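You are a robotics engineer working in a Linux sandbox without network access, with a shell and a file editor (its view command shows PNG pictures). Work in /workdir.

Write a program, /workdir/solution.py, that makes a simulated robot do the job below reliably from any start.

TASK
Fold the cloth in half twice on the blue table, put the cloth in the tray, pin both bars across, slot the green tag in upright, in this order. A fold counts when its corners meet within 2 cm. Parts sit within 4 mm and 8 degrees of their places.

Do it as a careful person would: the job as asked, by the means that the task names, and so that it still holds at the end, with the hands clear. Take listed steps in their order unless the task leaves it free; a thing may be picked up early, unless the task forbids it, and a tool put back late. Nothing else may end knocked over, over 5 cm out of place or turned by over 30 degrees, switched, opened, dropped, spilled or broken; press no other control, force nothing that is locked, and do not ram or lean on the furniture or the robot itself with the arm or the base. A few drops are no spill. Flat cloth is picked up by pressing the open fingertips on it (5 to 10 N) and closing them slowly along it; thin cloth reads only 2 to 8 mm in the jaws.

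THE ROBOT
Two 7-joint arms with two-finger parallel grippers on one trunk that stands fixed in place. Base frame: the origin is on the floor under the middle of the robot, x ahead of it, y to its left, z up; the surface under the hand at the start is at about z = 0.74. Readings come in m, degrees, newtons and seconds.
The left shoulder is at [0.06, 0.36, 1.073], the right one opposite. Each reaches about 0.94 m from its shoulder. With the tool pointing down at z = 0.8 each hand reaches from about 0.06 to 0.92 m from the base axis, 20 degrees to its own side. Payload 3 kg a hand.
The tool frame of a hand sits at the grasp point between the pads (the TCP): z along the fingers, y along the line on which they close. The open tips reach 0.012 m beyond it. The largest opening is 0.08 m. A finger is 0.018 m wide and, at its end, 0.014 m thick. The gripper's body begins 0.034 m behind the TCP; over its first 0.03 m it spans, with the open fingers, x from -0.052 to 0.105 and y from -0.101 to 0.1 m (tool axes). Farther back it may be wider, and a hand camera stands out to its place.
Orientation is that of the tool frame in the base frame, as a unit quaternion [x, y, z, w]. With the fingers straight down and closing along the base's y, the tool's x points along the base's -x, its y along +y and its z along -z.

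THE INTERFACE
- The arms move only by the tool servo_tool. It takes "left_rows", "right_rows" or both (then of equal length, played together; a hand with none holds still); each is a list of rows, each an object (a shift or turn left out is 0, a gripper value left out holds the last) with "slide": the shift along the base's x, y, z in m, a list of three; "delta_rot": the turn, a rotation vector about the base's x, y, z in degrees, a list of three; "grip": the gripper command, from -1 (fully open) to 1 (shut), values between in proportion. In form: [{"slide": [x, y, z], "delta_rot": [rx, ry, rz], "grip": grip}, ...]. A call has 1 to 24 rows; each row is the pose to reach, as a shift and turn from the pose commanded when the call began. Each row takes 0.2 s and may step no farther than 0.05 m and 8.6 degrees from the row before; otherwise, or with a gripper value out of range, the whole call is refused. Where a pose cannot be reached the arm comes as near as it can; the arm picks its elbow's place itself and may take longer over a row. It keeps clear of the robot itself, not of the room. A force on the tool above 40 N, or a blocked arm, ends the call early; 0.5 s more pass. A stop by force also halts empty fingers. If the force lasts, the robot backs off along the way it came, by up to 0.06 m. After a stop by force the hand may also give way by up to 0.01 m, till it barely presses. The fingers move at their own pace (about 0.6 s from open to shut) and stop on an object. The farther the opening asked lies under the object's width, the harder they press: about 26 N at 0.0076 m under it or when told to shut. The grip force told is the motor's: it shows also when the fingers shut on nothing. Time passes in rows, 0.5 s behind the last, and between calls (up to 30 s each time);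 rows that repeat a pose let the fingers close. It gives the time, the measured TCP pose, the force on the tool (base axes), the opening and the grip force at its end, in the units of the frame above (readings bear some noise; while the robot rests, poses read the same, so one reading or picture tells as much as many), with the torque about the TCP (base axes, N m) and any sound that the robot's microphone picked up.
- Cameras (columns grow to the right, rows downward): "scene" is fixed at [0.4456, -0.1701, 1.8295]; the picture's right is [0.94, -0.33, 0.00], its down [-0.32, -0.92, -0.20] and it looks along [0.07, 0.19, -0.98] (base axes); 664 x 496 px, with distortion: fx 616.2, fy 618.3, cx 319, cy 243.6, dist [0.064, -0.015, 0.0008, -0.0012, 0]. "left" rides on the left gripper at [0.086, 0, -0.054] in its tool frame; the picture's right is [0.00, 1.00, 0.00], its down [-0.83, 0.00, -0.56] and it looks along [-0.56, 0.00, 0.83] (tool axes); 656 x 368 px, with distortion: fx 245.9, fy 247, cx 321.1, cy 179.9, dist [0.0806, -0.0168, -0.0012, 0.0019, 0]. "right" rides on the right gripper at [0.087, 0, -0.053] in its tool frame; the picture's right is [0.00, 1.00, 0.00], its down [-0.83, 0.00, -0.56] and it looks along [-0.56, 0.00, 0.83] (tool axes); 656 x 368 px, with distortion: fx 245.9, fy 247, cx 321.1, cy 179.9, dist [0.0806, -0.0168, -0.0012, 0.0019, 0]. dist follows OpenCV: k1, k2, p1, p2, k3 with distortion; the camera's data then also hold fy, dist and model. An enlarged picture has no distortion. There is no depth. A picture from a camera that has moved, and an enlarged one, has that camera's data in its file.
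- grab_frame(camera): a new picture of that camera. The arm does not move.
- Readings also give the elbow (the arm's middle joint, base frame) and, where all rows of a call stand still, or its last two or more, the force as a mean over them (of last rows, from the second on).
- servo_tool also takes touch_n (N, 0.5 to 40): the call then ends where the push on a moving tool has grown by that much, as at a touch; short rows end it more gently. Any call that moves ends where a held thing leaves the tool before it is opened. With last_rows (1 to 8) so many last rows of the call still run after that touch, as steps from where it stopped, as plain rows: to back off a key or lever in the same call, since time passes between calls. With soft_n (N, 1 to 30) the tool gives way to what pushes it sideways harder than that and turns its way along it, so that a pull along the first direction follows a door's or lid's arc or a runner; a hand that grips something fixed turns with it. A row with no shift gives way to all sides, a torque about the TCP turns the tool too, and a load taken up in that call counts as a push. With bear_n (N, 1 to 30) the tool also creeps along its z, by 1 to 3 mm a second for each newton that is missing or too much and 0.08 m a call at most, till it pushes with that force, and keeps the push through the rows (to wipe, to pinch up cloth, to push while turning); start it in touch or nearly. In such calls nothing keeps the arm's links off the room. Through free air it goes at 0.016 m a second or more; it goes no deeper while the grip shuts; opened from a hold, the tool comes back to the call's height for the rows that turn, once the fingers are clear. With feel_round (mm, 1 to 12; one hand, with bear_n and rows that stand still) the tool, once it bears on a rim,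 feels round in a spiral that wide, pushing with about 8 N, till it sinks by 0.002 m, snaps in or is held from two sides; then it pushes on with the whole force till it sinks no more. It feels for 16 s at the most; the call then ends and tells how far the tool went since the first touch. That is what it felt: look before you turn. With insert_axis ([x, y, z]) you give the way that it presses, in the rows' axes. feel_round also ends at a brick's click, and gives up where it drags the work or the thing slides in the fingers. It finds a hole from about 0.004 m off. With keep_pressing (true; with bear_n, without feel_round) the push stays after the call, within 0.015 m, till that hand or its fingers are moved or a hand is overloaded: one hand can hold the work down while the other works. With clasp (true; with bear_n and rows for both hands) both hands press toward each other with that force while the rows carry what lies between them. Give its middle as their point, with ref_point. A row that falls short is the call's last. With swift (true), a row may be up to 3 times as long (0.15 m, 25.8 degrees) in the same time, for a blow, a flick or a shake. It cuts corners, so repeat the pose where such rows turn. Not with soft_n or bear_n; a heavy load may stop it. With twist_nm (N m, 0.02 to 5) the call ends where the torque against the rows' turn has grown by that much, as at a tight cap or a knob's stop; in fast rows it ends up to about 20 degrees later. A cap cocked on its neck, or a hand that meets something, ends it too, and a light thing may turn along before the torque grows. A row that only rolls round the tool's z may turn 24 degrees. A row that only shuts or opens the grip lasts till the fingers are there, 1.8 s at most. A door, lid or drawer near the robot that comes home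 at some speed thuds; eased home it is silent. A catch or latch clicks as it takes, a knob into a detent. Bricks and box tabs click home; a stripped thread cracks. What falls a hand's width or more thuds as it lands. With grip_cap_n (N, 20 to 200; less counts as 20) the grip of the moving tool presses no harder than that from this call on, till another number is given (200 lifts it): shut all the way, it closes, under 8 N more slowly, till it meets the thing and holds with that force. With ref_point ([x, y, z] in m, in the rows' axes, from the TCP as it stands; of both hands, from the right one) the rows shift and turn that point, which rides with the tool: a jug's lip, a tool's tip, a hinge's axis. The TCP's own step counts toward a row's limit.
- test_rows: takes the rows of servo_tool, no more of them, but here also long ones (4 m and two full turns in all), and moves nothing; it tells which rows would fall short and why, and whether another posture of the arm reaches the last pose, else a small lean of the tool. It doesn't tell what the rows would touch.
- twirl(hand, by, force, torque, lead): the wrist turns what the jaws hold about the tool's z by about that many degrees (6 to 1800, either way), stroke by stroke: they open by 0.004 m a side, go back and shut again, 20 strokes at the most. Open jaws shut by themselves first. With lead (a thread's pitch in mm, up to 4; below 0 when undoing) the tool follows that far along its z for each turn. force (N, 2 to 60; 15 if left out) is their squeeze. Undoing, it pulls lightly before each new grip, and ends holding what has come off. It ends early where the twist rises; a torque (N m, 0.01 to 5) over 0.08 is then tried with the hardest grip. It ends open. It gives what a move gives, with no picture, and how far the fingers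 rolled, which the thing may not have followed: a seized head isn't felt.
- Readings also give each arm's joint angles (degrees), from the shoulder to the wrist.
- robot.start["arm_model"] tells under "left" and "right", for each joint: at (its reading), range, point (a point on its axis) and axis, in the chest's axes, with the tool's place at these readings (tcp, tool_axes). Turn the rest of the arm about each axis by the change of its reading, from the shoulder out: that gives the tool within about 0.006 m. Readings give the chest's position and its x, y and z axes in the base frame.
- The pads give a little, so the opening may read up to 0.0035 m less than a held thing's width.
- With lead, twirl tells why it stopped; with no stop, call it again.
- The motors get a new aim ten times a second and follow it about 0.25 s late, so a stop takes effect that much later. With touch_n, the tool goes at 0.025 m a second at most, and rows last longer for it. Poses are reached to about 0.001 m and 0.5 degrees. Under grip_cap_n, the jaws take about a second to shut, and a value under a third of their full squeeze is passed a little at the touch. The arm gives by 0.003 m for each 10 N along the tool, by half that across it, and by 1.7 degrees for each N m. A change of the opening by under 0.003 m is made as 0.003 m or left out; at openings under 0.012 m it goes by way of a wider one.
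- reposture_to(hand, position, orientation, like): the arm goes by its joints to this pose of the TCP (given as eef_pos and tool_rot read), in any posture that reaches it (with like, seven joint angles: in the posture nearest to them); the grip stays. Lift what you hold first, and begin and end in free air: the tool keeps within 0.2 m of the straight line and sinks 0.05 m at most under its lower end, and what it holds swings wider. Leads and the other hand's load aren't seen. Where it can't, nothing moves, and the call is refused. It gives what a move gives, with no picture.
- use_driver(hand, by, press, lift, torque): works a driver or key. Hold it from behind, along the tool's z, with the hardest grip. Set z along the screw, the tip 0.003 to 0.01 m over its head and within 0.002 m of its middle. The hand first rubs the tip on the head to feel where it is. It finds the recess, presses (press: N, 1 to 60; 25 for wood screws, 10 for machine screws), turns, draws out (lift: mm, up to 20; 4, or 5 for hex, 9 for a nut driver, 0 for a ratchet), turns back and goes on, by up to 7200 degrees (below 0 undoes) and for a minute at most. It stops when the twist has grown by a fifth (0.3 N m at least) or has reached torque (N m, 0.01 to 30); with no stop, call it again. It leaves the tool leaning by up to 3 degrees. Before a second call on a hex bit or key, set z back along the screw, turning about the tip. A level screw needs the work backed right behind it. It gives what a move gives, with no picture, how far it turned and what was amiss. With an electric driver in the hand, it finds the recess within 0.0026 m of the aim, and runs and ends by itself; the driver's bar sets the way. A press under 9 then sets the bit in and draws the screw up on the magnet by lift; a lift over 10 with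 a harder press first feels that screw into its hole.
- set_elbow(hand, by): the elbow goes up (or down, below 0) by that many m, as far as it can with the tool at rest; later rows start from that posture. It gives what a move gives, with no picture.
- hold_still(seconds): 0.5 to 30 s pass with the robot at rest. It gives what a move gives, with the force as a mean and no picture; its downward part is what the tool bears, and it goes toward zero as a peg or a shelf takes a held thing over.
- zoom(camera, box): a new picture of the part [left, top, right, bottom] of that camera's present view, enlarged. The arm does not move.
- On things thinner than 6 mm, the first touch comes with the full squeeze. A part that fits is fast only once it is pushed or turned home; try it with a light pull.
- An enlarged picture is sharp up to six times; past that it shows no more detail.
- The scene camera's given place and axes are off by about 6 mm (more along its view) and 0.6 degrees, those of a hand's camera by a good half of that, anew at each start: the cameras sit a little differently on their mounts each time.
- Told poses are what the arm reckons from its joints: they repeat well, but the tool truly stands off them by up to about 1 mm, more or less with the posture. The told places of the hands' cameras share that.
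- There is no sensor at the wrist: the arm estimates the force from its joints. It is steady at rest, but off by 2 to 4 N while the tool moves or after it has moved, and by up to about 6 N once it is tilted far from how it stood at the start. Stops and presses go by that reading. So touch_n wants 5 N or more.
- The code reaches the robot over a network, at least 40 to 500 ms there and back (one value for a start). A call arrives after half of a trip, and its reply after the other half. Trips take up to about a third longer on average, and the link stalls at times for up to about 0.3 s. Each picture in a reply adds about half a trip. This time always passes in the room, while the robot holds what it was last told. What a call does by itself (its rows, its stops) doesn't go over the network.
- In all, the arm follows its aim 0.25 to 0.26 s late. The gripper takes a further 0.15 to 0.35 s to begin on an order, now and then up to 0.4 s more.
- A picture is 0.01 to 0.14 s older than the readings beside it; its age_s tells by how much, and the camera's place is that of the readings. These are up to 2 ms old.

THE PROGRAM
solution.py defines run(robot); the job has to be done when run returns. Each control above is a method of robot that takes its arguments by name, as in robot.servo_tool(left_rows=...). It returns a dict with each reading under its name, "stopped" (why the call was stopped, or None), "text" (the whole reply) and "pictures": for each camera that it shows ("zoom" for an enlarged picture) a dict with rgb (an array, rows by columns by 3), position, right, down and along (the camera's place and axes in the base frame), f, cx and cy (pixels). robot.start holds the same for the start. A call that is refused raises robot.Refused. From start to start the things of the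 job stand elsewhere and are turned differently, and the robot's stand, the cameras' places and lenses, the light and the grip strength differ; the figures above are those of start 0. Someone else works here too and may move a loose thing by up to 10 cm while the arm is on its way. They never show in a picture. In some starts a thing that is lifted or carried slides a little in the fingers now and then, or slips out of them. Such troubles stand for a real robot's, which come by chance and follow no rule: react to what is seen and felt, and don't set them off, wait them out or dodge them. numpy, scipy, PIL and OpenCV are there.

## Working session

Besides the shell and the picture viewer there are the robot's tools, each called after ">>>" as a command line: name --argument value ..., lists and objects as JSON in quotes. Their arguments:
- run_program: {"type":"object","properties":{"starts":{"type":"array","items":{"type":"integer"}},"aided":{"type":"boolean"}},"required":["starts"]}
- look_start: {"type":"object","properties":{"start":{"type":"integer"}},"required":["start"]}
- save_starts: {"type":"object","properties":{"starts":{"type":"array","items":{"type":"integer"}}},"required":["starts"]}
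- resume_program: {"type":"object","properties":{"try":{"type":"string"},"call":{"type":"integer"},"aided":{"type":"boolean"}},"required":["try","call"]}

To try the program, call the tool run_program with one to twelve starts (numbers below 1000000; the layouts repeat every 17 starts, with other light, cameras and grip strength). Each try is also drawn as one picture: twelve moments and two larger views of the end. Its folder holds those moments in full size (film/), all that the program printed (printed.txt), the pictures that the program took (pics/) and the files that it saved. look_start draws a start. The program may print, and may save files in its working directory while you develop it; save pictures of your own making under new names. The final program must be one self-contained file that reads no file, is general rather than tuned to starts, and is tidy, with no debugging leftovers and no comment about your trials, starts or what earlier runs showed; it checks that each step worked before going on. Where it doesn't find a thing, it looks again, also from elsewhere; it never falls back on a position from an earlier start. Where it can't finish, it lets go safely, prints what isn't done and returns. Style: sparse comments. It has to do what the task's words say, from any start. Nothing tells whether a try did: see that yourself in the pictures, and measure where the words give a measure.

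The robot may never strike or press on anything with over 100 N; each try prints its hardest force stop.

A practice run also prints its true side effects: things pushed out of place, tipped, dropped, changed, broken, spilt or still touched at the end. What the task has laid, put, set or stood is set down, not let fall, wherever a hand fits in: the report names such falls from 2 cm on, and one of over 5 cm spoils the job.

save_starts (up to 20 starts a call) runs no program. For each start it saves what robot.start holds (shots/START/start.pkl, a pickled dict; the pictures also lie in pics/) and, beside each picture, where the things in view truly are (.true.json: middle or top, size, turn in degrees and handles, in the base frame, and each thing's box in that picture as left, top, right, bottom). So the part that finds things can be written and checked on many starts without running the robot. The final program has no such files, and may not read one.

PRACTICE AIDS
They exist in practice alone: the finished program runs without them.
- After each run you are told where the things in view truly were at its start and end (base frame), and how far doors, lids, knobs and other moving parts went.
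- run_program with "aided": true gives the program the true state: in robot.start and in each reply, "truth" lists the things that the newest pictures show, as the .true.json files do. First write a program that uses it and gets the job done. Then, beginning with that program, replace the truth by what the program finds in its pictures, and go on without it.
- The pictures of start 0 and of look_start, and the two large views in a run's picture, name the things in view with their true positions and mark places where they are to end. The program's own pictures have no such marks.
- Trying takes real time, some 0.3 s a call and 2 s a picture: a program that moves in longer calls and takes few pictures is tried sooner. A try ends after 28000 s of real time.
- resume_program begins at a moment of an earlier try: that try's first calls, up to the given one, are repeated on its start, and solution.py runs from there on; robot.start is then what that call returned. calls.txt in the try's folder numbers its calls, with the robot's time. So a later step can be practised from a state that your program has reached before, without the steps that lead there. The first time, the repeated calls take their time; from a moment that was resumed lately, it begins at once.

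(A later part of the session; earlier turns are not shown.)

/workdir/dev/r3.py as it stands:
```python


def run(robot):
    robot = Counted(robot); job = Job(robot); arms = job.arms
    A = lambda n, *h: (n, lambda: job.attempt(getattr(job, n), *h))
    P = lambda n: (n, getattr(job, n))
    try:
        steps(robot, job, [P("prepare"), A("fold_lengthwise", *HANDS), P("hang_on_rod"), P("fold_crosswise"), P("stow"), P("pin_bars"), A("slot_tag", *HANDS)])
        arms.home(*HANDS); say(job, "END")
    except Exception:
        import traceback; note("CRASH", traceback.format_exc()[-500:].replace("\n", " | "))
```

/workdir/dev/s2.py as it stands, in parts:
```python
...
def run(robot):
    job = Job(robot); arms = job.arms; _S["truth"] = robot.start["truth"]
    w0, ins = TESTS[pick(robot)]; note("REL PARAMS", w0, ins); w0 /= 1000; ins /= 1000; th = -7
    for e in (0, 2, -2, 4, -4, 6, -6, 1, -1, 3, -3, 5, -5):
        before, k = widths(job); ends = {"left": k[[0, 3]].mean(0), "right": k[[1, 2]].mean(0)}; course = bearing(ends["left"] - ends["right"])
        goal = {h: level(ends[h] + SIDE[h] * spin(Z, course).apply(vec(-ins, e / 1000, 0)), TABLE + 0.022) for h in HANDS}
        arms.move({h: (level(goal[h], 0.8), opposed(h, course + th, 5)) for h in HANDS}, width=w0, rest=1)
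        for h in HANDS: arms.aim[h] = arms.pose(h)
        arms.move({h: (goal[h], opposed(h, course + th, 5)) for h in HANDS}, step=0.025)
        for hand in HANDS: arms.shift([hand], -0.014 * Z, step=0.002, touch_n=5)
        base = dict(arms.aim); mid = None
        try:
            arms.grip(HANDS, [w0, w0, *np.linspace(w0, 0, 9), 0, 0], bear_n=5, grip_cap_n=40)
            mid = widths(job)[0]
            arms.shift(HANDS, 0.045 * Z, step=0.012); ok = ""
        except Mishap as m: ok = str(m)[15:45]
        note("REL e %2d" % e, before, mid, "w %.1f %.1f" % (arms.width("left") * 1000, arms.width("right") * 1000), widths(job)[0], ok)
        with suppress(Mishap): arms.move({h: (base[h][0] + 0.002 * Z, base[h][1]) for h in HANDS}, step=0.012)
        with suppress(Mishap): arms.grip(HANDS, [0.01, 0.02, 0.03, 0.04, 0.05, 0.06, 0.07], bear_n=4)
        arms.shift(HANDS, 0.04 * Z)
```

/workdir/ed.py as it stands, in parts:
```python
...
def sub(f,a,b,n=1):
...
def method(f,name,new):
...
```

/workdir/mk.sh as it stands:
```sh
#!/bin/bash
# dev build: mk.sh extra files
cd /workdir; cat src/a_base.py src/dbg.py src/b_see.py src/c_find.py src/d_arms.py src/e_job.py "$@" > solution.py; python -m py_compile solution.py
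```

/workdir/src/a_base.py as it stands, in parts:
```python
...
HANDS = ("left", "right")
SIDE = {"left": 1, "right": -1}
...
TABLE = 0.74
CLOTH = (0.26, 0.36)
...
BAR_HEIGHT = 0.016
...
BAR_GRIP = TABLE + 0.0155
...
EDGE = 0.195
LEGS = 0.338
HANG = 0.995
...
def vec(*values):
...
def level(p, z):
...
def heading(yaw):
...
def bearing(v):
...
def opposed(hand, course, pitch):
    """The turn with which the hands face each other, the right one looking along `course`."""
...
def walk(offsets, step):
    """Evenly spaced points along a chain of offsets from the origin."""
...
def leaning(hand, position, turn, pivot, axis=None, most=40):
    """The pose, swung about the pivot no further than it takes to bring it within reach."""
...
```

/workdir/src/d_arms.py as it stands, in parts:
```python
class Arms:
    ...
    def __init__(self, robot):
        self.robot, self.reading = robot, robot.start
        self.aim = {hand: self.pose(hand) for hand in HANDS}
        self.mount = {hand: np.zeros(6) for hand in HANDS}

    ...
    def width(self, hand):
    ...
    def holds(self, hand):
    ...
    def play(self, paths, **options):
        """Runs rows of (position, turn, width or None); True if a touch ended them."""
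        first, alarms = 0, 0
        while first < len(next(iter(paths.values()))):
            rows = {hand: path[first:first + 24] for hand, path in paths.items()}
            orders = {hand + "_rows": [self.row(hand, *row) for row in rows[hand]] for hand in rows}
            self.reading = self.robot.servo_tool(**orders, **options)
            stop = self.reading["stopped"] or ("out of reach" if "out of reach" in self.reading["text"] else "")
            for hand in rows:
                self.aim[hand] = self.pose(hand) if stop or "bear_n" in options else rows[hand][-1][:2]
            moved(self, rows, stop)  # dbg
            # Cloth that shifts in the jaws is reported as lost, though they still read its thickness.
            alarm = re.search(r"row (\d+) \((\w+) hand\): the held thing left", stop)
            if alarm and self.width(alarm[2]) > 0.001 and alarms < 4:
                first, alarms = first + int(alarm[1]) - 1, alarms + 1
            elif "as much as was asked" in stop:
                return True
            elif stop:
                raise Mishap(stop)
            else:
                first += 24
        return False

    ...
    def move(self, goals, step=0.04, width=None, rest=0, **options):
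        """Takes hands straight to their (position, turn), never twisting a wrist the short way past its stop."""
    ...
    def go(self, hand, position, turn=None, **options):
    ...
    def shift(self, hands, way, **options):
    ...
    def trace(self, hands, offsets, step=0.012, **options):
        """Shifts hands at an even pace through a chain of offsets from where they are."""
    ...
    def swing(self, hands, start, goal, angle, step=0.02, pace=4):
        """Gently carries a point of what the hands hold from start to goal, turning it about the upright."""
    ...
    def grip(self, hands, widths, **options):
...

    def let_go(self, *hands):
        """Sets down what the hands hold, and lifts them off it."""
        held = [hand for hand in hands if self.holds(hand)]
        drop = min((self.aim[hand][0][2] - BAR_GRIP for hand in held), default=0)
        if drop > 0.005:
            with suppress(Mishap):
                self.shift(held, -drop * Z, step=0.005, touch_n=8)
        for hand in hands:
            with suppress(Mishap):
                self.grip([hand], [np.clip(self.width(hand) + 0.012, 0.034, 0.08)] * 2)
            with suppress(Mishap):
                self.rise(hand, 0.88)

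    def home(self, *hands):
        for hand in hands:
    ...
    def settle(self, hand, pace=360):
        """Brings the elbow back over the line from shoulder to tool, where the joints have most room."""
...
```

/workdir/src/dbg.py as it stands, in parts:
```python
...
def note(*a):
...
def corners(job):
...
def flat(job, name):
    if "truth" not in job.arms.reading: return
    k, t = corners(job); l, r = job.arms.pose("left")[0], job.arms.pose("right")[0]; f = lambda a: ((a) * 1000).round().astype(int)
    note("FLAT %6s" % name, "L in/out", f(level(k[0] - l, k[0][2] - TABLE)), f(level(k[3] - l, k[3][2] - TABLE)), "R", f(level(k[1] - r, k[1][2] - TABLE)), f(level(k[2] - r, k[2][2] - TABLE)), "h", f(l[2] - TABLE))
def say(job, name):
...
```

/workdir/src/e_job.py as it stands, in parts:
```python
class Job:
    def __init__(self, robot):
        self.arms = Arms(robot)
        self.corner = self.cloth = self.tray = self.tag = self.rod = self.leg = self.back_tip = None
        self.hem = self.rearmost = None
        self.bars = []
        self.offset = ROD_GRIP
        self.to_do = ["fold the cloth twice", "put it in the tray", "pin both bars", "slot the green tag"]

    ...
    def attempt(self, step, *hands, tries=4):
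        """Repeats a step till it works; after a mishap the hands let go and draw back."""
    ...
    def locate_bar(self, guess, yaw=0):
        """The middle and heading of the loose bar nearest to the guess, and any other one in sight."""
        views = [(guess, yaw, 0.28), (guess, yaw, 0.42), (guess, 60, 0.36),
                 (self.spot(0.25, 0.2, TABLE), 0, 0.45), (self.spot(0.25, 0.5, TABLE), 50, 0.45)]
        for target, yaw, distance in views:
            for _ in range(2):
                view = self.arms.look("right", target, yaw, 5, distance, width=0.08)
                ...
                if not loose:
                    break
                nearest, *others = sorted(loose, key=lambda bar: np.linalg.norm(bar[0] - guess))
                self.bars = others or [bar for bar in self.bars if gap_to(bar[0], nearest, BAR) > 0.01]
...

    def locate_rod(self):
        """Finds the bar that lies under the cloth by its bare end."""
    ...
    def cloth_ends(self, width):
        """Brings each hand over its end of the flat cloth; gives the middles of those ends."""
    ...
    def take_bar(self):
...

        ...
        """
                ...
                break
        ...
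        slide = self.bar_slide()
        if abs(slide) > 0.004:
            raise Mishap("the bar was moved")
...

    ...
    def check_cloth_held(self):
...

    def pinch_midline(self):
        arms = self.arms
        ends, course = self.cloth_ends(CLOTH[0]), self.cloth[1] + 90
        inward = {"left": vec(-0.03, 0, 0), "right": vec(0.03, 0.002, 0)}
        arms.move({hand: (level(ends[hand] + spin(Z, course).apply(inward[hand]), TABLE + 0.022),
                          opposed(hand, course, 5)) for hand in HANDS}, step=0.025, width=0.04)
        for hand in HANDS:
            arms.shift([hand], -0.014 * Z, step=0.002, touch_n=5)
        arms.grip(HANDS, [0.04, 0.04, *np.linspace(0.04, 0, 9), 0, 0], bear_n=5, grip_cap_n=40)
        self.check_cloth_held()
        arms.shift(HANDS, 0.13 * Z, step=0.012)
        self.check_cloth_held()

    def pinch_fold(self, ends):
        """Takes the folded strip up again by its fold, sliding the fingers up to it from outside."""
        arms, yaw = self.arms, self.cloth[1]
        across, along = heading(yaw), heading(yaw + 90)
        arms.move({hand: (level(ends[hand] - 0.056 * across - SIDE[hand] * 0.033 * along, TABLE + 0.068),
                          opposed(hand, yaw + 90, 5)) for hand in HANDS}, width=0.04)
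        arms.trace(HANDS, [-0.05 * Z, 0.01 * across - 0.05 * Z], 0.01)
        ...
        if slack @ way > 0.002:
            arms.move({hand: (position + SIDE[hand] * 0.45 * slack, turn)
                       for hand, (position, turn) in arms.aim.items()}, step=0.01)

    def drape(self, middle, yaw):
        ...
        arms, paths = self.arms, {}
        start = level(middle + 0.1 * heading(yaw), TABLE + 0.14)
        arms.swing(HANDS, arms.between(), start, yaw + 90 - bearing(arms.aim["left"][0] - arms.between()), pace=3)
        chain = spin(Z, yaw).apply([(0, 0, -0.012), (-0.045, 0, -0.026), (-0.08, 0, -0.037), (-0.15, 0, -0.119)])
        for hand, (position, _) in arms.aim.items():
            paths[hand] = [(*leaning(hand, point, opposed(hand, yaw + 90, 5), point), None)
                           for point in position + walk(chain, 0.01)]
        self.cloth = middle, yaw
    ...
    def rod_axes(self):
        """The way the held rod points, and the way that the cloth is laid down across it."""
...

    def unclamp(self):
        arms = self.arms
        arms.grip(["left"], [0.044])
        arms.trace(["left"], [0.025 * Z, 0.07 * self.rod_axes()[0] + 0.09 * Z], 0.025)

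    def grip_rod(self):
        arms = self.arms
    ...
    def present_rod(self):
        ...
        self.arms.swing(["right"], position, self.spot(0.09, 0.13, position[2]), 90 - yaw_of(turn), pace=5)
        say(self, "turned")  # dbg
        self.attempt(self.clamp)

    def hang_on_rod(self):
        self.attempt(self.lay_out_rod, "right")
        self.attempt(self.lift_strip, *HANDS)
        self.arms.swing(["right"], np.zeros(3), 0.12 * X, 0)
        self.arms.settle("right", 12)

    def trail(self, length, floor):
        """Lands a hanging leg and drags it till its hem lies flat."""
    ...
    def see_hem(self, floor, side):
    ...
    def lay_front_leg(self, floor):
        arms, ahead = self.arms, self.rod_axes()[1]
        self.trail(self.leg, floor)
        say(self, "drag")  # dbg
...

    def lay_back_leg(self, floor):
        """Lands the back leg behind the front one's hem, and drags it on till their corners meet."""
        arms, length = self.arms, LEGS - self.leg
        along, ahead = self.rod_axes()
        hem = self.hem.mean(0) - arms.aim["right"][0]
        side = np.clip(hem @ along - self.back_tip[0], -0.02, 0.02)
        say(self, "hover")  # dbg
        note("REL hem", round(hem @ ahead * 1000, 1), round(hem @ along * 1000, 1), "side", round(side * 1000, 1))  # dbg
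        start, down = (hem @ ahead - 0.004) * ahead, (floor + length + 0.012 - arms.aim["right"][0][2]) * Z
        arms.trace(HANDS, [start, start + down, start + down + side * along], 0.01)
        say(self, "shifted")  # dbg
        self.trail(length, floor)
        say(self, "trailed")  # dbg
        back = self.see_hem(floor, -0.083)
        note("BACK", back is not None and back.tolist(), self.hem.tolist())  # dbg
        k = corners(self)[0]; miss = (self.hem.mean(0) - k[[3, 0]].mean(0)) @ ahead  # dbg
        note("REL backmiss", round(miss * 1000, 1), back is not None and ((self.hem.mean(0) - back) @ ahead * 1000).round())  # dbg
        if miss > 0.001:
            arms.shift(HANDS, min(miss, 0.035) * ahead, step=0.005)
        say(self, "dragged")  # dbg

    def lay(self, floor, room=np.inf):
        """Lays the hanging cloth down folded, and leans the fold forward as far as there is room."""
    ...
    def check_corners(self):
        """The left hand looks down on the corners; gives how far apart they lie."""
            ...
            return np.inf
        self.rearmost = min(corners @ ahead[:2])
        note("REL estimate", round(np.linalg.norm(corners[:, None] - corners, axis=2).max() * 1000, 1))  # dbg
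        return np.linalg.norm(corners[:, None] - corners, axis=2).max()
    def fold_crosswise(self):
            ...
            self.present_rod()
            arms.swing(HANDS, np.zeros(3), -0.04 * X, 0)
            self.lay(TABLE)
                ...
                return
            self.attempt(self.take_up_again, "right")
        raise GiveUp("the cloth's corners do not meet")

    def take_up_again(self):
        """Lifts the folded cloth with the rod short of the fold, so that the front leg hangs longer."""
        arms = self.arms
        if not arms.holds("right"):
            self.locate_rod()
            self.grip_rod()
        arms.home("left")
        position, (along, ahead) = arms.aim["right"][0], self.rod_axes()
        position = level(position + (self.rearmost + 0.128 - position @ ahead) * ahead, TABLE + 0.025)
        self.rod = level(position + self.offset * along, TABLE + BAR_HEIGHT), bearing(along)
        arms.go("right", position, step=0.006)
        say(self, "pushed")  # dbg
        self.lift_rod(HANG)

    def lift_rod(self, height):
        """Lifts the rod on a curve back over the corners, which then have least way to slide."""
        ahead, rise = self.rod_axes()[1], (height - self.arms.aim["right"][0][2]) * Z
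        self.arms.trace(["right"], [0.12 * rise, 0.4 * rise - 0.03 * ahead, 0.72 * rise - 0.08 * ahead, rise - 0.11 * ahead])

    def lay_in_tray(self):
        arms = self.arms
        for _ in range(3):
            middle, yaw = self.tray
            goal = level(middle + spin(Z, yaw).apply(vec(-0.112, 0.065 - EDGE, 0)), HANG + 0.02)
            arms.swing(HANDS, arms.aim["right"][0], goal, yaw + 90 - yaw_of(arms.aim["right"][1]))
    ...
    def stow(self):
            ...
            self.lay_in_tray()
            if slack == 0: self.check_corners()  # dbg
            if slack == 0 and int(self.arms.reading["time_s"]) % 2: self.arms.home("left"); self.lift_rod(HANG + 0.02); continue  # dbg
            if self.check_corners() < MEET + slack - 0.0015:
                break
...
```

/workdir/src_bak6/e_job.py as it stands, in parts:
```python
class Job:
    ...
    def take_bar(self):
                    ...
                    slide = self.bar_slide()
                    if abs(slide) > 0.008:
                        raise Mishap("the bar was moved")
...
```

```bash
cd /workdir && python3 - <<'E'
from ed import *
import re
sub(A,'''        self.aim = {hand: self.pose(hand) for hand in HANDS}
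''','')
sub(A,'''            for hand in rows:
                self.aim[hand] = self.pose(hand) if stop or "bear_n" in options else rows[hand][-1][:2]
''','')
method(A,'pose','''
    def place(self, hand):
        return vec(*self.reading[hand + "_eef_pos"])

    def turn(self, hand):
        return Rotation.from_quat(self.reading[hand + "_tool_rot"])

    def pose(self, hand):
        return self.place(hand), self.turn(hand)
''')
sub(J,'''            arms.move({hand: (position + SIDE[hand] * 0.45 * slack, turn)
                       for hand, (position, turn) in arms.aim.items()}, step=0.01)''','''            arms.move({hand: (arms.place(hand) + SIDE[hand] * 0.45 * slack, arms.turn(hand)) for hand in HANDS}, step=0.01)''')
sub(J,'''        for hand, (position, _) in arms.aim.items():
            paths[hand] = [(*leaning(hand, point, opposed(hand, yaw + 90, 5), point), None)
                           for point in position + walk(chain, 0.01)]''','''        for hand in HANDS:
            paths[hand] = [(*leaning(hand, point, opposed(hand, yaw + 90, 5), point), None)
                           for point in arms.place(hand) + walk(chain, 0.01)]''')
for f in (A,J):
    s=open(f).read()
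    s=re.sub(r'\.aim\[("?\w+"?)\]\[0\]',r'.place(\1)',s); s=re.sub(r'\.aim\[("?\w+"?)\]\[1\]',r'.turn(\1)',s); s=re.sub(r'\.aim\[("?\w+"?)\]',r'.pose(\1)',s)
    s=s.replace('arms.pose("right")[0]','arms.place("right")')
    assert '.aim' not in s
    open(f,'w').write(s)
method(J,'pinch_midline','''
    def pinch_midline(self):
        """Gathers both ends of the midline; the jaws stand a little askew, as the cloth's corners do."""
        arms = self.arms
        ends, course = self.cloth_ends(CLOTH[0]), self.cloth[1] + 90
        arms.move({hand: (level(ends[hand] - SIDE[hand] * 0.026 * heading(course), TABLE + 0.022),
                          opposed(hand, course - 7, 5)) for hand in HANDS}, step=0.025, width=0.044)
        for hand in HANDS:
            arms.shift([hand], -0.014 * Z, step=0.002, touch_n=5)
        arms.grip(HANDS, [0.044, 0.044, *np.linspace(0.044, 0, 9), 0, 0], bear_n=5, grip_cap_n=40)
        self.check_cloth_held()
        arms.move({hand: (arms.place(hand) + 0.045 * Z, opposed(hand, course, 5)) for hand in HANDS}, step=0.012)
        arms.shift(HANDS, 0.085 * Z, step=0.012)
        self.check_cloth_held()
''')
sub(J,'TABLE + 0.068),\n                          opposed','TABLE + 0.067),\n                          opposed')
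sub(J,'start = level(middle + 0.1 * heading(yaw), TABLE + 0.14)','start = level(middle + 0.1 * heading(yaw), TABLE + 0.139)')
# bars
sub(J,'"""The middle and heading of the loose bar nearest to the guess, and any other one in sight."""','"""The middle and heading of the loose bar nearest to the robot, and any other one in sight."""')
sub(J,'sorted(loose, key=lambda bar: np.linalg.norm(bar[0] - guess))','sorted(loose, key=lambda bar: bar[0][0])')
sub(J,'if abs(slide) > 0.004:','if abs(slide) > 0.008:')
sub(J,'self.attempt(self.lay_out_rod, "right")','self.attempt(self.lay_out_rod, "right", tries=6)')
method(J,'unclamp','''
    def unclamp(self):
        arms, along = self.arms, self.rod_axes()[0]
        arms.grip(["left"], [0.044])
        arms.trace(["left"], [0.014 * along + 0.02 * Z, 0.07 * along + 0.09 * Z], 0.025)
''')
sub(J,'''        say(self, "turned")  # dbg
''','''        self.arms.settle("right", 12)
        say(self, "turned")  # dbg
''')
sub(J,'arms.swing(HANDS, np.zeros(3), -0.04 * X, 0)','arms.swing(HANDS, np.zeros(3), min(max(0.44 - arms.place("right")[0], -0.04), 0) * X, 0)')
method(J,'trail','''
    def trail(self, length, floor, depth):
        """Lands a hanging leg and drags it, sinking by that depth, till its hem lies flat."""
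        ahead = self.rod_axes()[1]
        touch = (floor + length - self.arms.place("right")[2]) * Z
        self.arms.trace(HANDS, [touch + 0.009 * Z, touch + 0.04 * ahead - 0.58 * depth * Z, touch + 0.07 * ahead - depth * Z])
''')
sub(J,'self.trail(self.leg, floor)','self.trail(self.leg, floor, 0.019)')
method(J,'lay_back_leg','''
    def lay_back_leg(self, floor):
        """Lands the back leg behind the front one's hem, and drags it on till their corners meet."""
        arms, length = self.arms, LEGS - self.leg
        along, ahead = self.rod_axes()
        hem = self.hem.mean(0) - arms.place("right")
        side = np.clip(hem @ along - self.back_tip[0] - 0.007, -0.022, 0.02)
        say(self, "hover")  # dbg
        note("REL hem", round(hem @ ahead * 1000, 1), round(hem @ along * 1000, 1), "side", round(side * 1000, 1))  # dbg
        start, down = (hem @ ahead - 0.026) * ahead, (floor + length + 0.012 - arms.place("right")[2]) * Z
        arms.trace(HANDS, [start + down, start + down + side * along], 0.01)
        say(self, "shifted")  # dbg
        self.trail(length, floor, 0.026)
        say(self, "trailed")  # dbg
        back = self.see_hem(floor, -0.075)
        note("BACK", back is not None and back.tolist(), self.hem.tolist(), floor)  # dbg
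        k = corners(self)[0]; miss = (self.hem.mean(0) - k[[3, 0]].mean(0)) @ ahead  # dbg
        note("REL backmiss", round(miss * 1000, 1), back is not None and ((self.hem.mean(0) - back) @ ahead * 1000).round())  # dbg
        if miss > 0.001:
            arms.shift(HANDS, min(miss, 0.04) * ahead, step=0.005)
        say(self, "dragged")  # dbg
''')
sub(J,'''        position, self.rearmost = arms.place("right"), min(self.hem @ ahead)
''','''        position, self.corners = arms.place("right"), self.hem[:, :2]
''')
sub(J,'self.hem = self.rearmost = None','self.hem = self.corners = None')
sub(J,'        self.rearmost = min(corners @ ahead[:2])\n','        self.corners = corners\n')
method(J,'take_up_again','''
    def take_up_again(self):
        """Lifts the folded cloth with the rod short of the fold, so that the front leg hangs longer."""
        arms = self.arms
        if not arms.holds("right"):
            self.locate_rod()
            self.grip_rod()
        arms.home("left")
        position, (along, ahead) = arms.place("right"), self.rod_axes()
        position = level(position + (min(self.corners @ ahead[:2]) + 0.138 - position @ ahead) * ahead, TABLE + 0.025)
        self.rod = level(position + self.offset * along, TABLE + BAR_HEIGHT), bearing(along)
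        arms.go("right", position, step=0.006)
        self.lift_rod(HANG)
''')
method(J,'lift_rod','''
    def lift_rod(self, height):
        """Lifts the rod on a curve back over the corners, which then have least way to slide."""
        arms, (along, ahead) = self.arms, self.rod_axes()
        overhang = np.mean(self.corners @ along[:2]) - arms.place("right") @ along - EDGE
        arms.shift(["right"], np.clip(overhang, -0.02, 0.03) * along, step=0.006)
        say(self, "pushed")  # dbg
        rise = (height - arms.place("right")[2]) * Z
        arms.trace(["right"], [0.12 * rise, 0.4 * rise - 0.03 * ahead, 0.72 * rise - 0.08 * ahead, rise - 0.11 * ahead])
''')
sub(J,'vec(-0.112, 0.065 - EDGE, 0)','vec(-0.106, 0.065 - EDGE, 0)')
sub(J,'''            if slack == 0: self.check_corners()  # dbg
            if slack == 0 and int(self.arms.reading["time_s"]) % 2: self.arms.home("left"); self.lift_rod(HANG + 0.02); continue  # dbg
''','')
method(A,'let_go','''
    def let_go(self, *hands):
        """Sets down what the hands hold, and lifts them off it."""
        held = [hand for hand in hands if self.holds(hand)]
        drop = min((self.place(hand)[2] - BAR_GRIP for hand in held), default=0)
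        if drop > 0.005:
            with suppress(Mishap):
                self.shift(held, -drop * Z, step=0.005, touch_n=8)
        for hand in hands:
            with suppress(Mishap):
                self.grip([hand], [np.clip(self.width(hand) + 0.012, 0.034, 0.08)] * 2)
            with suppress(Mishap):
                self.rise(hand, 0.88)
''')
E
grep -n "aim" src/*.py dev/r3.py | head; sed -i 's/job.arms.aim\[[^]]*\]/XXX/' src/dbg.py; ./mk.sh dev/r3.py
```

```text
src/e_job.py:340:        aim, bias = vec(EDGE - ROD_GRIP - CLOTH[0] / 4, -ROD_LEAD, 0), vec(0.005, 0, 0)
src/e_job.py:344:            miss = spin(Z, -course).apply(self.cloth[0] - middle) - aim
src/e_job.py:350:            self.drape(middle + spin(Z, course).apply(aim + bias), course)
```

>>> run_program --starts '[85,87,88,89,92,93,94,95]' --aided true

```text
start 85: the program ran to its end; ended at 742 s after 474 calls; force stops 0; side effects: none; picture: runs/100_start85/film.png
truly, at the start (base frame, m): cloth middle [0.53, -0.129, 0.741], its own corners [[0.395, 0.058, 0.741], [0.396, -0.302, 0.742], [0.656, -0.311, 0.741], [0.655, 0.049, 0.741]], 100% lying open; blue table top [0.649, 0.315, 0.74], turned -90.0 degrees; tray top [0.545, 0.215, 0.744], turned -90.0 degrees; keeper bar middle [0.703, -0.179, 0.748], turned -86.0 degrees; keeper bar middle [0.805, -0.166, 0.748], turned -99.0 degrees; green tag middle [0.705, 0.03, 0.78], turned -90.0 degrees; tray middle [0.539, 0.215, 0.767], turned -90.0 degrees; red tag middle [0.765, 0.03, 0.78], turned -90.0 degrees; leaflet middle [0.843, 0.325, 0.873], turned -90.0 degrees; swatch pad middle [0.6, 0.415, 0.752], turned -180.0 degrees; binding roll middle [0.46, 0.415, 0.756], turned 90.0 degrees; label roll middle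 [0.89, -0.055, 0.76], turned 90.0 degrees; brown mailer right inner wall middle [0.52, 0.513, 0.741], turned to 0.0 degrees (shut 90.0, open 0.0)
truly, at the end (base frame, m): cloth middle [0.54, 0.211, 0.753], its own corners [[0.462, 0.282, 0.748], [0.474, 0.274, 0.747], [0.48, 0.275, 0.745], [0.479, 0.277, 0.75]], 23% lying open; blue table top [0.649, 0.315, 0.74], turned -90.0 degrees; tray top [0.545, 0.216, 0.744], turned -90.0 degrees; keeper bar middle [0.495, 0.216, 0.783], turned -90.0 degrees; keeper bar middle [0.594, 0.217, 0.783], turned -90.0 degrees; green tag middle [0.499, -0.101, 0.775], turned -90.0 degrees; red tag middle [0.765, 0.03, 0.78], turned -90.0 degrees; tray middle [0.539, 0.216, 0.767], turned -90.0 degrees; blue t-shirt middle [0.464, -0.744, 0.786], its own corners (two of the hem, then the upper outer ends) [[0.562, -0.787, 0.742], [0.53, -0.768, 0.741], [0.561, -0.705, 0.77], [0.559, -0.718, 0.744]], the middle of its top edge [0.405, -0.723, 0.819], 13% lying open; label roll middle [0.89, -0.055, 0.76], turned 90.0 degrees; label roll middle [0.898, -0.13, 0.76], turned 90.0 degrees; label roll middle [0.89, -0.205, 0.76], turned 90.0 degrees
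truly, parts that move: brown mailer right inner wall turns from 90 (shut) to 0 (open) degrees: 0 at the start, 0 to 0 on the way, 0 at the end; brown mailer right wall top turns from 90 (shut) to 0 (open) degrees: 0 at the start, 0 to 0 on the way, 0 at the end; brown mailer right outer wall turns from 90 (shut) to 0 (open) degrees: 0 at the start, 0 to 0 on the way, 0 at the end; brown mailer front wall turns from 90 (shut) to 0 (open) degrees: 0 at the start, 0 to 0 on the way, 0 at the end; brown mailer right back ear turns from 90 (shut) to 0 (open) degrees: 0 at the start, 0 to 0 on the way, 0 at the end; brown mailer back wall turns from 90 (shut) to 0 (open) degrees: -0 at the start, -0 to -0 on the way, -0 at the end; brown mailer right lid wing turns from 90 (shut) to 0 (open) degrees: 0 at the start, 0 to 0 on the way, 0 at the end; brown mailer right front ear turns from 90 (shut) to 0 (open) degrees: -0 at the start, -0 to -0 on the way, -0 at the end

start 87: the program ran to its end; ended at 365 s after 197 calls; force stops 0; side effects: ks bar is still touched; picture: runs/100_start87/film.png
truly, at the start (base frame, m): cloth middle [0.58, -0.229, 0.741], its own corners [[0.445, -0.042, 0.741], [0.446, -0.402, 0.742], [0.706, -0.411, 0.741], [0.705, -0.051, 0.741]], 100% lying open; blue table top [0.699, 0.215, 0.74], turned -90.0 degrees; tray top [0.595, 0.115, 0.744], turned -90.0 degrees; keeper bar middle [0.741, -0.248, 0.748], turned -88.0 degrees; keeper bar middle [0.829, -0.296, 0.748], turned 100.0 degrees; green tag middle [0.755, -0.07, 0.78], turned -90.0 degrees; brown mailer front wall middle [0.477, 0.61, 0.741], turned to 0.0 degrees (shut 90.0, open 0.0); brown mailer right front ear middle [0.478, 0.482, 0.741],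 turned to -0.0 degrees (shut 90.0, open 0.0); brown mailer middle [0.57, 0.61, 0.741], turned -90.0 degrees; brown mailer left front ear middle [0.478, 0.738, 0.741], turned to -0.0 degrees (shut 90.0, open 0.0); brown mailer right outer wall middle [0.57, 0.477, 0.741], turned to 0.0 degrees (shut 90.0, open 0.0); brown mailer right wall top middle [0.57, 0.445, 0.741], turned to 0.0 degrees (shut 90.0, open 0.0); brown mailer left outer wall middle [0.57, 0.743, 0.741], turned to 0.0 degrees (shut 90.0, open 0.0); brown mailer right inner wall middle [0.57, 0.413, 0.741], turned to 0.0 degrees (shut 90.0, open 0.0); brown mailer back wall middle [0.663, 0.61, 0.741], turned to -0.0 degrees (shut 90.0, open 0.0); brown mailer left wall top middle [0.57, 0.775, 0.741], turned to 0.0 degrees (shut 90.0, open 0.0)
truly, at the end (base frame, m): cloth middle [0.525, -0.206, 0.754], its own corners [[0.564, -0.12, 0.741], [0.442, -0.136, 0.741], [0.52, -0.145, 0.741], [0.543, -0.15, 0.758]], 25% lying open; blue table top [0.699, 0.215, 0.74], turned -90.0 degrees; tray top [0.595, 0.115, 0.744], turned -90.0 degrees; keeper bar middle [0.546, 0.072, 0.941], turned -90.0 degrees; keeper bar middle [0.829, -0.296, 0.748], turned 100.0 degrees; green tag middle [0.755, -0.07, 0.78], turned -90.0 degrees; tray middle [0.589, 0.115, 0.767], turned -90.0 degrees; swatch pad middle [0.65, 0.315, 0.752], turned -180.0 degrees; red tag middle [0.815, -0.07, 0.78], turned -90.0 degrees; brown mailer right inner wall middle [0.57, 0.413, 0.741], turned to 0.0 degrees (shut 90.0, open 0.0); leaflet middle [0.893, 0.225, 0.873], turned -90.0 degrees; brown mailer right outer wall middle [0.57, 0.477, 0.741], turned to 0.0 degrees (shut 90.0, open 0.0); brown mailer right front ear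 middle [0.478, 0.482, 0.741], turned to -0.0 degrees (shut 90.0, open 0.0); brown mailer right back ear middle [0.662, 0.482, 0.741], turned to 0.0 degrees (shut 90.0, open 0.0)
truly, parts that move: brown mailer front wall turns from 90 (shut) to 0 (open) degrees: 0 at the start, 0 to 0 on the way, 0 at the end; brown mailer right front ear turns from 90 (shut) to 0 (open) degrees: -0 at the start, -0 to -0 on the way, -0 at the end; brown mailer left front ear turns from 90 (shut) to 0 (open) degrees: -0 at the start, -0 to -0 on the way, -0 at the end; brown mailer right outer wall turns from 90 (shut) to 0 (open) degrees: 0 at the start, 0 to 0 on the way, 0 at the end; brown mailer right wall top turns from 90 (shut) to 0 (open) degrees: 0 at the start, 0 to 0 on the way, 0 at the end; brown mailer left outer wall turns from 90 (shut) to 0 (open) degrees: 0 at the start, 0 to 0 on the way, 0 at the end; brown mailer right inner wall turns from 90 (shut) to 0 (open) degrees: 0 at the start, 0 to 0 on the way, 0 at the end; brown mailer back wall turns from 90 (shut) to 0 (open) degrees: -0 at the start, -0 to -0 on the way, -0 at the end

start 88: the program ran to its end; ended at 473 s after 249 calls; force stops 0; side effects: none; picture: runs/100_start88/film.png
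truly, at the start (base frame, m): cloth middle [0.554, -0.097, 0.741], its own corners [[0.432, 0.098, 0.741], [0.409, -0.261, 0.742], [0.667, -0.287, 0.741], [0.691, 0.072, 0.741]], 100% lying open; blue table top [0.699, 0.365, 0.74], turned -90.0 degrees; tray top [0.595, 0.265, 0.744], turned -90.0 degrees; keeper bar middle [0.845, -0.051, 0.748], turned 90.0 degrees; keeper bar middle [0.786, -0.096, 0.748], turned -88.0 degrees; green tag middle [0.755, 0.08, 0.78], turned -90.0 degrees; tray middle [0.589, 0.265, 0.767], turned -90.0 degrees; binding roll middle [0.51, 0.465, 0.756], turned 90.0 degrees; swatch pad middle [0.65, 0.465, 0.752], turned -180.0 degrees; red tag middle [0.815, 0.08, 0.78], turned -90.0 degrees; label roll middle [0.948, -0.23, 0.76], turned 90.0 degrees; label roll middle [0.94, -0.155, 0.76], turned 90.0 degrees; leaflet middle [0.893, 0.375, 0.873], turned -90.0 degrees; label roll middle [0.948, -0.08, 0.76], turned 90.0 degrees; brown mailer right inner wall middle [0.57, 0.564, 0.741], turned to 0.0 degrees (shut 90.0, open 0.0)
truly, at the end (base frame, m): cloth middle [0.606, 0.268, 0.753], its own corners [[0.519, 0.327, 0.745], [0.535, 0.323, 0.747], [0.534, 0.329, 0.745], [0.533, 0.328, 0.75]], 23% lying open; blue table top [0.699, 0.365, 0.74], turned -90.0 degrees; tray top [0.595, 0.265, 0.744], turned -90.0 degrees; keeper bar middle [0.645, 0.265, 0.783], turned 90.0 degrees; keeper bar middle [0.545, 0.266, 0.783], turned -90.0 degrees; green tag middle [0.459, 0.265, 0.779], turned -90.0 degrees; binding roll middle [0.51, 0.465, 0.756], turned 90.0 degrees; brown mailer right front ear middle [0.478, 0.632, 0.741], turned to -0.0 degrees (shut 90.0, open 0.0); blue t-shirt middle [0.514, -0.694, 0.786], its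 own corners (two of the hem, then the upper outer ends) [[0.612, -0.736, 0.742], [0.58, -0.718, 0.741], [0.611, -0.654, 0.77], [0.61, -0.668, 0.744]], the middle of its top edge [0.455, -0.673, 0.819], 13% lying open; brown mailer right inner wall middle [0.57, 0.564, 0.741], turned to 0.0 degrees (shut 90.0, open 0.0); brown mailer right wall top middle [0.57, 0.595, 0.741], turned to 0.0 degrees (shut 90.0, open 0.0); brown mailer right outer wall middle [0.57, 0.628, 0.741], turned to 0.0 degrees (shut 90.0, open 0.0); swatch pad middle [0.65, 0.465, 0.752], turned -180.0 degrees; brown mailer right back ear middle [0.662, 0.632, 0.741], turned to 0.0 degrees (shut 90.0, open 0.0); tray middle [0.589, 0.265, 0.767], turned -90.0 degrees; brown mailer middle [0.57, 0.76, 0.741], turned -90.0 degrees
truly, parts that move: brown mailer right inner wall turns from 90 (shut) to 0 (open) degrees: 0 at the start, 0 to 0 on the way, 0 at the end; brown mailer right front ear turns from 90 (shut) to 0 (open) degrees: -0 at the start, -0 to -0 on the way, -0 at the end; brown mailer right wall top turns from 90 (shut) to 0 (open) degrees: 0 at the start, 0 to 0 on the way, 0 at the end; brown mailer right outer wall turns from 90 (shut) to 0 (open) degrees: 0 at the start, 0 to 0 on the way, 0 at the end; brown mailer right back ear turns from 90 (shut) to 0 (open) degrees: 0 at the start, 0 to 0 on the way, 0 at the end

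start 89: the program ran to its end; ended at 611 s after 300 calls; force stops 0; side effects: ks bar is still touched; picture: runs/100_start89/film.png
truly, at the start (base frame, m): cloth middle [0.523, -0.036, 0.741], its own corners [[0.398, 0.158, 0.741], [0.38, -0.202, 0.742], [0.639, -0.224, 0.741], [0.657, 0.135, 0.741]], 100% lying open; blue table top [0.649, 0.415, 0.74], turned -90.0 degrees; tray top [0.545, 0.315, 0.744], turned -90.0 degrees; keeper bar middle [0.705, -0.045, 0.748], turned -92.0 degrees; keeper bar middle [0.76, -0.064, 0.748], turned -92.0 degrees; green tag middle [0.705, 0.13, 0.78], turned -90.0 degrees; tray middle [0.539, 0.315, 0.767], turned -90.0 degrees; binding roll middle [0.46, 0.515, 0.756], turned 90.0 degrees; swatch pad middle [0.6, 0.515, 0.752], turned -180.0 degrees; red tag middle [0.765, 0.13, 0.78], turned -90.0 degrees; label roll middle [0.89, -0.105, 0.76], turned 90.0 degrees; label roll middle [0.898, -0.18, 0.76], turned 90.0 degrees; label roll middle [0.898, -0.03, 0.76], turned 90.0 degrees; label roll middle [0.89, 0.045, 0.76], turned 90.0 degrees; leaflet middle [0.843, 0.425, 0.873], turned -90.0 degrees; brown mailer right inner wall middle [0.52, 0.614, 0.741], turned to 0.0 degrees (shut 90.0, open 0.0)
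truly, at the end (base frame, m): cloth middle [0.467, 0.318, 0.932], its own corners [[0.441, 0.383, 0.876], [0.481, 0.375, 0.817], [0.484, 0.375, 0.818], [0.438, 0.367, 0.884]], 10% lying open; blue table top [0.649, 0.415, 0.74], turned -90.0 degrees; tray top [0.545, 0.315, 0.744], turned -90.0 degrees; keeper bar middle [0.461, 0.272, 1.005], turned -90.0 degrees; keeper bar middle [0.76, -0.064, 0.748], turned -92.0 degrees; green tag middle [0.705, 0.13, 0.78], turned -90.0 degrees; binding roll middle [0.46, 0.515, 0.756], turned 90.0 degrees; tray middle [0.539, 0.315, 0.767], turned -90.0 degrees; brown mailer right inner wall middle [0.52, 0.614, 0.741], turned to 0.0 degrees (shut 90.0, open 0.0); swatch pad middle [0.6, 0.515, 0.752], turned -180.0 degrees; brown mailer right wall top middle [0.52, 0.645, 0.741], turned to 0.0 degrees (shut 90.0, open 0.0); brown mailer right front ear middle [0.428, 0.682, 0.741], turned to -0.0 degrees (shut 90.0, open 0.0); brown mailer right outer wall middle [0.52, 0.678, 0.741], turned to 0.0 degrees (shut 90.0, open 0.0); red tag middle [0.765, 0.13, 0.78], turned -90.0 degrees; brown mailer right back ear middle [0.611, 0.682, 0.741], turned to 0.0 degrees (shut 90.0, open 0.0); brown mailer front wall middle [0.427, 0.81, 0.741], turned to 0.0 degrees (shut 90.0, open 0.0)
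truly, parts that move: brown mailer right inner wall turns from 90 (shut) to 0 (open) degrees: 0 at the start, 0 to 0 on the way, 0 at the end; brown mailer right wall top turns from 90 (shut) to 0 (open) degrees: 0 at the start, 0 to 0 on the way, 0 at the end; brown mailer right front ear turns from 90 (shut) to 0 (open) degrees: -0 at the start, -0 to -0 on the way, -0 at the end; brown mailer right outer wall turns from 90 (shut) to 0 (open) degrees: 0 at the start, 0 to 0 on the way, 0 at the end; brown mailer right back ear turns from 90 (shut) to 0 (open) degrees: 0 at the start, 0 to 0 on the way, 0 at the end; brown mailer front wall turns from 90 (shut) to 0 (open) degrees: 0 at the start, 0 to 0 on the way, 0 at the end

start 92: the program ran to its end; ended at 88 s after 51 calls; force stops 0; side effects: none; picture: runs/100_start92/film.png
truly, at the start (base frame, m): cloth middle [0.512, -0.065, 0.741], its own corners [[0.366, 0.113, 0.741], [0.389, -0.246, 0.742], [0.649, -0.238, 0.741], [0.626, 0.12, 0.741]], 100% lying open; blue table top [0.649, 0.365, 0.74], turned -90.0 degrees; tray top [0.545, 0.265, 0.744], turned -90.0 degrees; keeper bar middle [0.821, -0.1, 0.748], turned -89.0 degrees; keeper bar middle [0.696, -0.148, 0.748], turned -88.0 degrees; green tag middle [0.705, 0.08, 0.78], turned -90.0 degrees; tray middle [0.539, 0.265, 0.767], turned -90.0 degrees; red tag middle [0.765, 0.08, 0.78], turned -90.0 degrees; leaflet middle [0.843, 0.375, 0.873], turned -90.0 degrees; label roll middle [0.898, -0.23, 0.76], turned 90.0 degrees; label roll middle [0.89, -0.155, 0.76], turned 90.0 degrees; swatch pad middle [0.6, 0.465, 0.752], turned -180.0 degrees; label roll middle [0.898, -0.08, 0.76], turned 90.0 degrees
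truly, at the end (base frame, m): cloth middle [0.512, -0.065, 0.741], its own corners [[0.366, 0.113, 0.741], [0.389, -0.246, 0.742], [0.649, -0.238, 0.741], [0.626, 0.12, 0.741]], 100% lying open; blue table top [0.649, 0.365, 0.74], turned -90.0 degrees; tray top [0.545, 0.265, 0.744], turned -90.0 degrees; keeper bar middle [0.821, -0.1, 0.748], turned -89.0 degrees; keeper bar middle [0.696, -0.148, 0.748], turned -88.0 degrees; green tag middle [0.705, 0.08, 0.78], turned -90.0 degrees; binding roll middle [0.46, 0.465, 0.756], turned 90.0 degrees; brown mailer right inner wall middle [0.52, 0.564, 0.741], turned to 0.0 degrees (shut 90.0, open 0.0); brown mailer right front ear middle [0.428, 0.632, 0.741], turned to -0.0 degrees (shut 90.0, open 0.0); brown mailer right wall top middle [0.52, 0.595, 0.741], turned to 0.0 degrees (shut 90.0, open 0.0); brown mailer right outer wall middle [0.52, 0.628, 0.741], turned to 0.0 degrees (shut 90.0, open 0.0); swatch pad middle [0.6, 0.465, 0.752], turned -180.0 degrees; brown mailer right back ear middle [0.612, 0.632, 0.741], turned to 0.0 degrees (shut 90.0, open 0.0); brown mailer front wall middle [0.427, 0.76, 0.741], turned to 0.0 degrees (shut 90.0, open 0.0); tray middle [0.539, 0.265, 0.767], turned -90.0 degrees; brown mailer middle [0.52, 0.76, 0.741], turned -90.0 degrees
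truly, parts that move: brown mailer right inner wall turns from 90 (shut) to 0 (open) degrees: 0 at the start, 0 to 0 on the way, 0 at the end; brown mailer right front ear turns from 90 (shut) to 0 (open) degrees: -0 at the start, -0 to -0 on the way, -0 at the end; brown mailer right wall top turns from 90 (shut) to 0 (open) degrees: 0 at the start, 0 to 0 on the way, 0 at the end; brown mailer right outer wall turns from 90 (shut) to 0 (open) degrees: 0 at the start, 0 to 0 on the way, 0 at the end; brown mailer right back ear turns from 90 (shut) to 0 (open) degrees: 0 at the start, 0 to 0 on the way, 0 at the end; brown mailer front wall turns from 90 (shut) to 0 (open) degrees: 0 at the start, 0 to 0 on the way, 0 at the end

start 93: the program ran to its end; ended at 472 s after 254 calls; force stops 0; side effects: ks bar is still touched; picture: runs/100_start93/film.png
truly, at the start (base frame, m): cloth middle [0.508, -0.187, 0.741], its own corners [[0.381, 0.005, 0.741], [0.367, -0.355, 0.742], [0.626, -0.373, 0.741], [0.64, -0.014, 0.741]], 100% lying open; blue table top [0.649, 0.265, 0.74], turned -90.0 degrees; tray top [0.545, 0.165, 0.744], turned -90.0 degrees; keeper bar middle [0.807, -0.222, 0.748], turned -88.0 degrees; keeper bar middle [0.74, -0.225, 0.748], turned -100.0 degrees; green tag middle [0.705, -0.02, 0.78], turned -90.0 degrees; tray middle [0.539, 0.165, 0.767], turned -90.0 degrees; binding roll middle [0.46, 0.365, 0.756], turned 90.0 degrees; swatch pad middle [0.6, 0.365, 0.752], turned -180.0 degrees; brown mailer right inner wall middle [0.52, 0.464, 0.741], turned to 0.0 degrees (shut 90.0, open 0.0); leaflet middle [0.843, 0.275, 0.873], turned -90.0 degrees; red tag middle [0.765, -0.02, 0.78], turned -90.0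 degrees; brown mailer right wall top middle [0.52, 0.495, 0.741], turned to 0.0 degrees (shut 90.0, open 0.0); brown mailer right outer wall middle [0.52, 0.528, 0.741], turned to 0.0 degrees (shut 90.0, open 0.0)
truly, at the end (base frame, m): cloth middle [0.502, 0.072, 0.783], its own corners [[0.539, 0.126, 0.748], [0.535, 0.138, 0.748], [0.551, 0.16, 0.745], [0.512, 0.12, 0.748]], 16% lying open; blue table top [0.649, 0.265, 0.74], turned -90.0 degrees; tray top [0.543, 0.173, 0.744], turned -89.0 degrees; keeper bar middle [0.807, -0.222, 0.748], turned -88.0 degrees; keeper bar middle [0.439, -0.182, 1.002], turned -90.0 degrees; green tag middle [0.705, -0.02, 0.78], turned -90.0 degrees; tray middle [0.537, 0.173, 0.767], turned -89.0 degrees; red tag middle [0.765, -0.02, 0.78], turned -90.0 degrees
truly, parts that move: brown mailer right inner wall turns from 90 (shut) to 0 (open) degrees: 0 at the start, 0 to 0 on the way, 0 at the end; brown mailer right wall top turns from 90 (shut) to 0 (open) degrees: 0 at the start, 0 to 0 on the way, 0 at the end; brown mailer right outer wall turns from 90 (shut) to 0 (open) degrees: 0 at the start, 0 to 0 on the way, 0 at the end; brown mailer right front ear turns from 90 (shut) to 0 (open) degrees: -0 at the start, -0 to -0 on the way, -0 at the end; brown mailer front wall turns from 90 (shut) to 0 (open) degrees: 0 at the start, 0 to 0 on the way, 0 at the end; brown mailer right back ear turns from 90 (shut) to 0 (open) degrees: 0 at the start, 0 to 0 on the way, 0 at the end; brown mailer back wall turns from 90 (shut) to 0 (open) degrees: -0 at the start, -0 to -0 on the way, -0 at the end

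start 94: the program ran to its end; ended at 463 s after 242 calls; force stops 0; side effects: ks bar is still touched; picture: runs/100_start94/film.png
truly, at the start (base frame, m): cloth middle [0.566, -0.136, 0.741], its own corners [[0.44, 0.057, 0.741], [0.424, -0.303, 0.742], [0.683, -0.323, 0.741], [0.699, 0.036, 0.741]], 100% lying open; blue table top [0.699, 0.315, 0.74], turned -90.0 degrees; tray top [0.595, 0.215, 0.744], turned -90.0 degrees; keeper bar middle [0.76, -0.179, 0.748], turned -87.0 degrees; keeper bar middle [0.876, -0.097, 0.748], turned -90.0 degrees; green tag middle [0.755, 0.03, 0.78], turned -90.0 degrees; tray middle [0.589, 0.215, 0.767], turned -90.0 degrees; red tag middle [0.815, 0.03, 0.78], turned -90.0 degrees; swatch pad middle [0.65, 0.415, 0.752], turned -180.0 degrees; leaflet middle [0.893, 0.325, 0.873], turned -90.0 degrees; binding roll middle [0.51, 0.415, 0.756], turned 90.0 degrees; label roll middle [0.94, -0.205, 0.76], turned 90.0 degrees; label roll middle [0.948, -0.28, 0.76], turned 90.0 degrees; brown mailer right inner wall middle [0.57, 0.514, 0.741], turned to 0.0 degrees (shut 90.0, open 0.0); label roll middle [0.948, -0.13, 0.76], turned 90.0 degrees; label roll middle [0.94, -0.055, 0.76], turned 90.0 degrees
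truly, at the end (base frame, m): cloth middle [0.546, -0.112, 0.755], its own corners [[0.606, -0.015, 0.741], [0.501, -0.045, 0.743], [0.522, -0.045, 0.741], [0.585, -0.04, 0.741]], 21% lying open; blue table top [0.699, 0.315, 0.74], turned -90.0 degrees; tray top [0.595, 0.215, 0.744], turned -90.0 degrees; keeper bar middle [0.487, -0.132, 0.986], turned -90.0 degrees; keeper bar middle [0.876, -0.097, 0.748], turned -90.0 degrees; green tag middle [0.755, 0.03, 0.78], turned -90.0 degrees; tray middle [0.589, 0.215, 0.767], turned -90.0 degrees; red tag middle [0.815, 0.03, 0.78], turned -90.0 degrees
truly, parts that move: brown mailer right inner wall turns from 90 (shut) to 0 (open) degrees: 0 at the start, 0 to 0 on the way, 0 at the end; brown mailer right front ear turns from 90 (shut) to 0 (open) degrees: -0 at the start, -0 to -0 on the way, -0 at the end; brown mailer right wall top turns from 90 (shut) to 0 (open) degrees: 0 at the start, 0 to 0 on the way, 0 at the end; brown mailer right outer wall turns from 90 (shut) to 0 (open) degrees: 0 at the start, 0 to 0 on the way, 0 at the end; brown mailer front wall turns from 90 (shut) to 0 (open) degrees: 0 at the start, 0 to 0 on the way, 0 at the end; brown mailer right back ear turns from 90 (shut) to 0 (open) degrees: 0 at the start, 0 to 0 on the way, 0 at the end; brown mailer back wall turns from 90 (shut) to 0 (open) degrees: -0 at the start, -0 to -0 on the way, -0 at the end

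start 95: the program ran to its end; ended at 572 s after 291 calls; force stops 0; side effects: none; picture: runs/100_start95/film.png
truly, at the start (base frame, m): cloth middle [0.568, -0.076, 0.741], its own corners [[0.424, 0.103, 0.741], [0.443, -0.256, 0.742], [0.703, -0.251, 0.741], [0.684, 0.108, 0.741]], 100% lying open; blue table top [0.699, 0.365, 0.74], turned -90.0 degrees; tray top [0.595, 0.265, 0.744], turned -90.0 degrees; keeper bar middle [0.739, -0.153, 0.748], turned -88.0 degrees; keeper bar middle [0.849, -0.006, 0.748], turned -92.0 degrees; green tag middle [0.755, 0.08, 0.78], turned -90.0 degrees; tray middle [0.589, 0.265, 0.767], turned -90.0 degrees; red tag middle [0.815, 0.08, 0.78], turned -90.0 degrees; binding roll middle [0.51, 0.465, 0.756], turned 90.0 degrees; swatch pad middle [0.65, 0.465, 0.752], turned -180.0 degrees; leaflet middle [0.893, 0.375, 0.873], turned -90.0 degrees
truly, at the end (base frame, m): cloth middle [0.597, 0.268, 0.753], its own corners [[0.536, 0.337, 0.748], [0.529, 0.324, 0.747], [0.531, 0.338, 0.745], [0.54, 0.338, 0.749]], 23% lying open; blue table top [0.699, 0.365, 0.74], turned -90.0 degrees; tray top [0.595, 0.265, 0.744], turned -90.0 degrees; keeper bar middle [0.546, 0.266, 0.783], turned -91.0 degrees; keeper bar middle [0.646, 0.264, 0.783], turned -91.0 degrees; green tag middle [0.461, 0.267, 0.779], turned -91.0 degrees; binding roll middle [0.51, 0.465, 0.756], turned 90.0 degrees; brown mailer right front ear middle [0.478, 0.632, 0.741], turned to -0.0 degrees (shut 90.0, open 0.0); blue t-shirt middle [0.514, -0.694, 0.786], its own corners (two of the hem, then the upper outer ends) [[0.612, -0.737, 0.742], [0.58, -0.718, 0.741], [0.611, -0.655, 0.77], [0.609, -0.668, 0.744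]], the middle of its top edge [0.455, -0.673, 0.819], 13% lying open; brown mailer right inner wall middle [0.57, 0.563, 0.741], turned to 0.0 degrees (shut 90.0, open 0.0); brown mailer right wall top middle [0.57, 0.595, 0.741], turned to 0.0 degrees (shut 90.0, open 0.0); brown mailer right outer wall middle [0.57, 0.627, 0.741], turned to 0.0 degrees (shut 90.0, open 0.0); swatch pad middle [0.65, 0.465, 0.752], turned -180.0 degrees; brown mailer front wall middle [0.477, 0.76, 0.741], turned to 0.0 degrees (shut 90.0, open 0.0); brown mailer right back ear middle [0.662, 0.632, 0.741], turned to 0.0 degrees (shut 90.0, open 0.0); tray middle [0.59, 0.265, 0.767], turned -90.0 degrees
truly, parts that move: brown mailer right front ear turns from 90 (shut) to 0 (open) degrees: -0 at the start, -0 to -0 on the way, -0 at the end; brown mailer right inner wall turns from 90 (shut) to 0 (open) degrees: 0 at the start, 0 to 0 on the way, 0 at the end; brown mailer right wall top turns from 90 (shut) to 0 (open) degrees: 0 at the start, 0 to 0 on the way, 0 at the end; brown mailer right outer wall turns from 90 (shut) to 0 (open) degrees: 0 at the start, 0 to 0 on the way, 0 at the end; brown mailer front wall turns from 90 (shut) to 0 (open) degrees: 0 at the start, 0 to 0 on the way, 0 at the end; brown mailer right back ear turns from 90 (shut) to 0 (open) degrees: 0 at the start, 0 to 0 on the way, 0 at the end
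```

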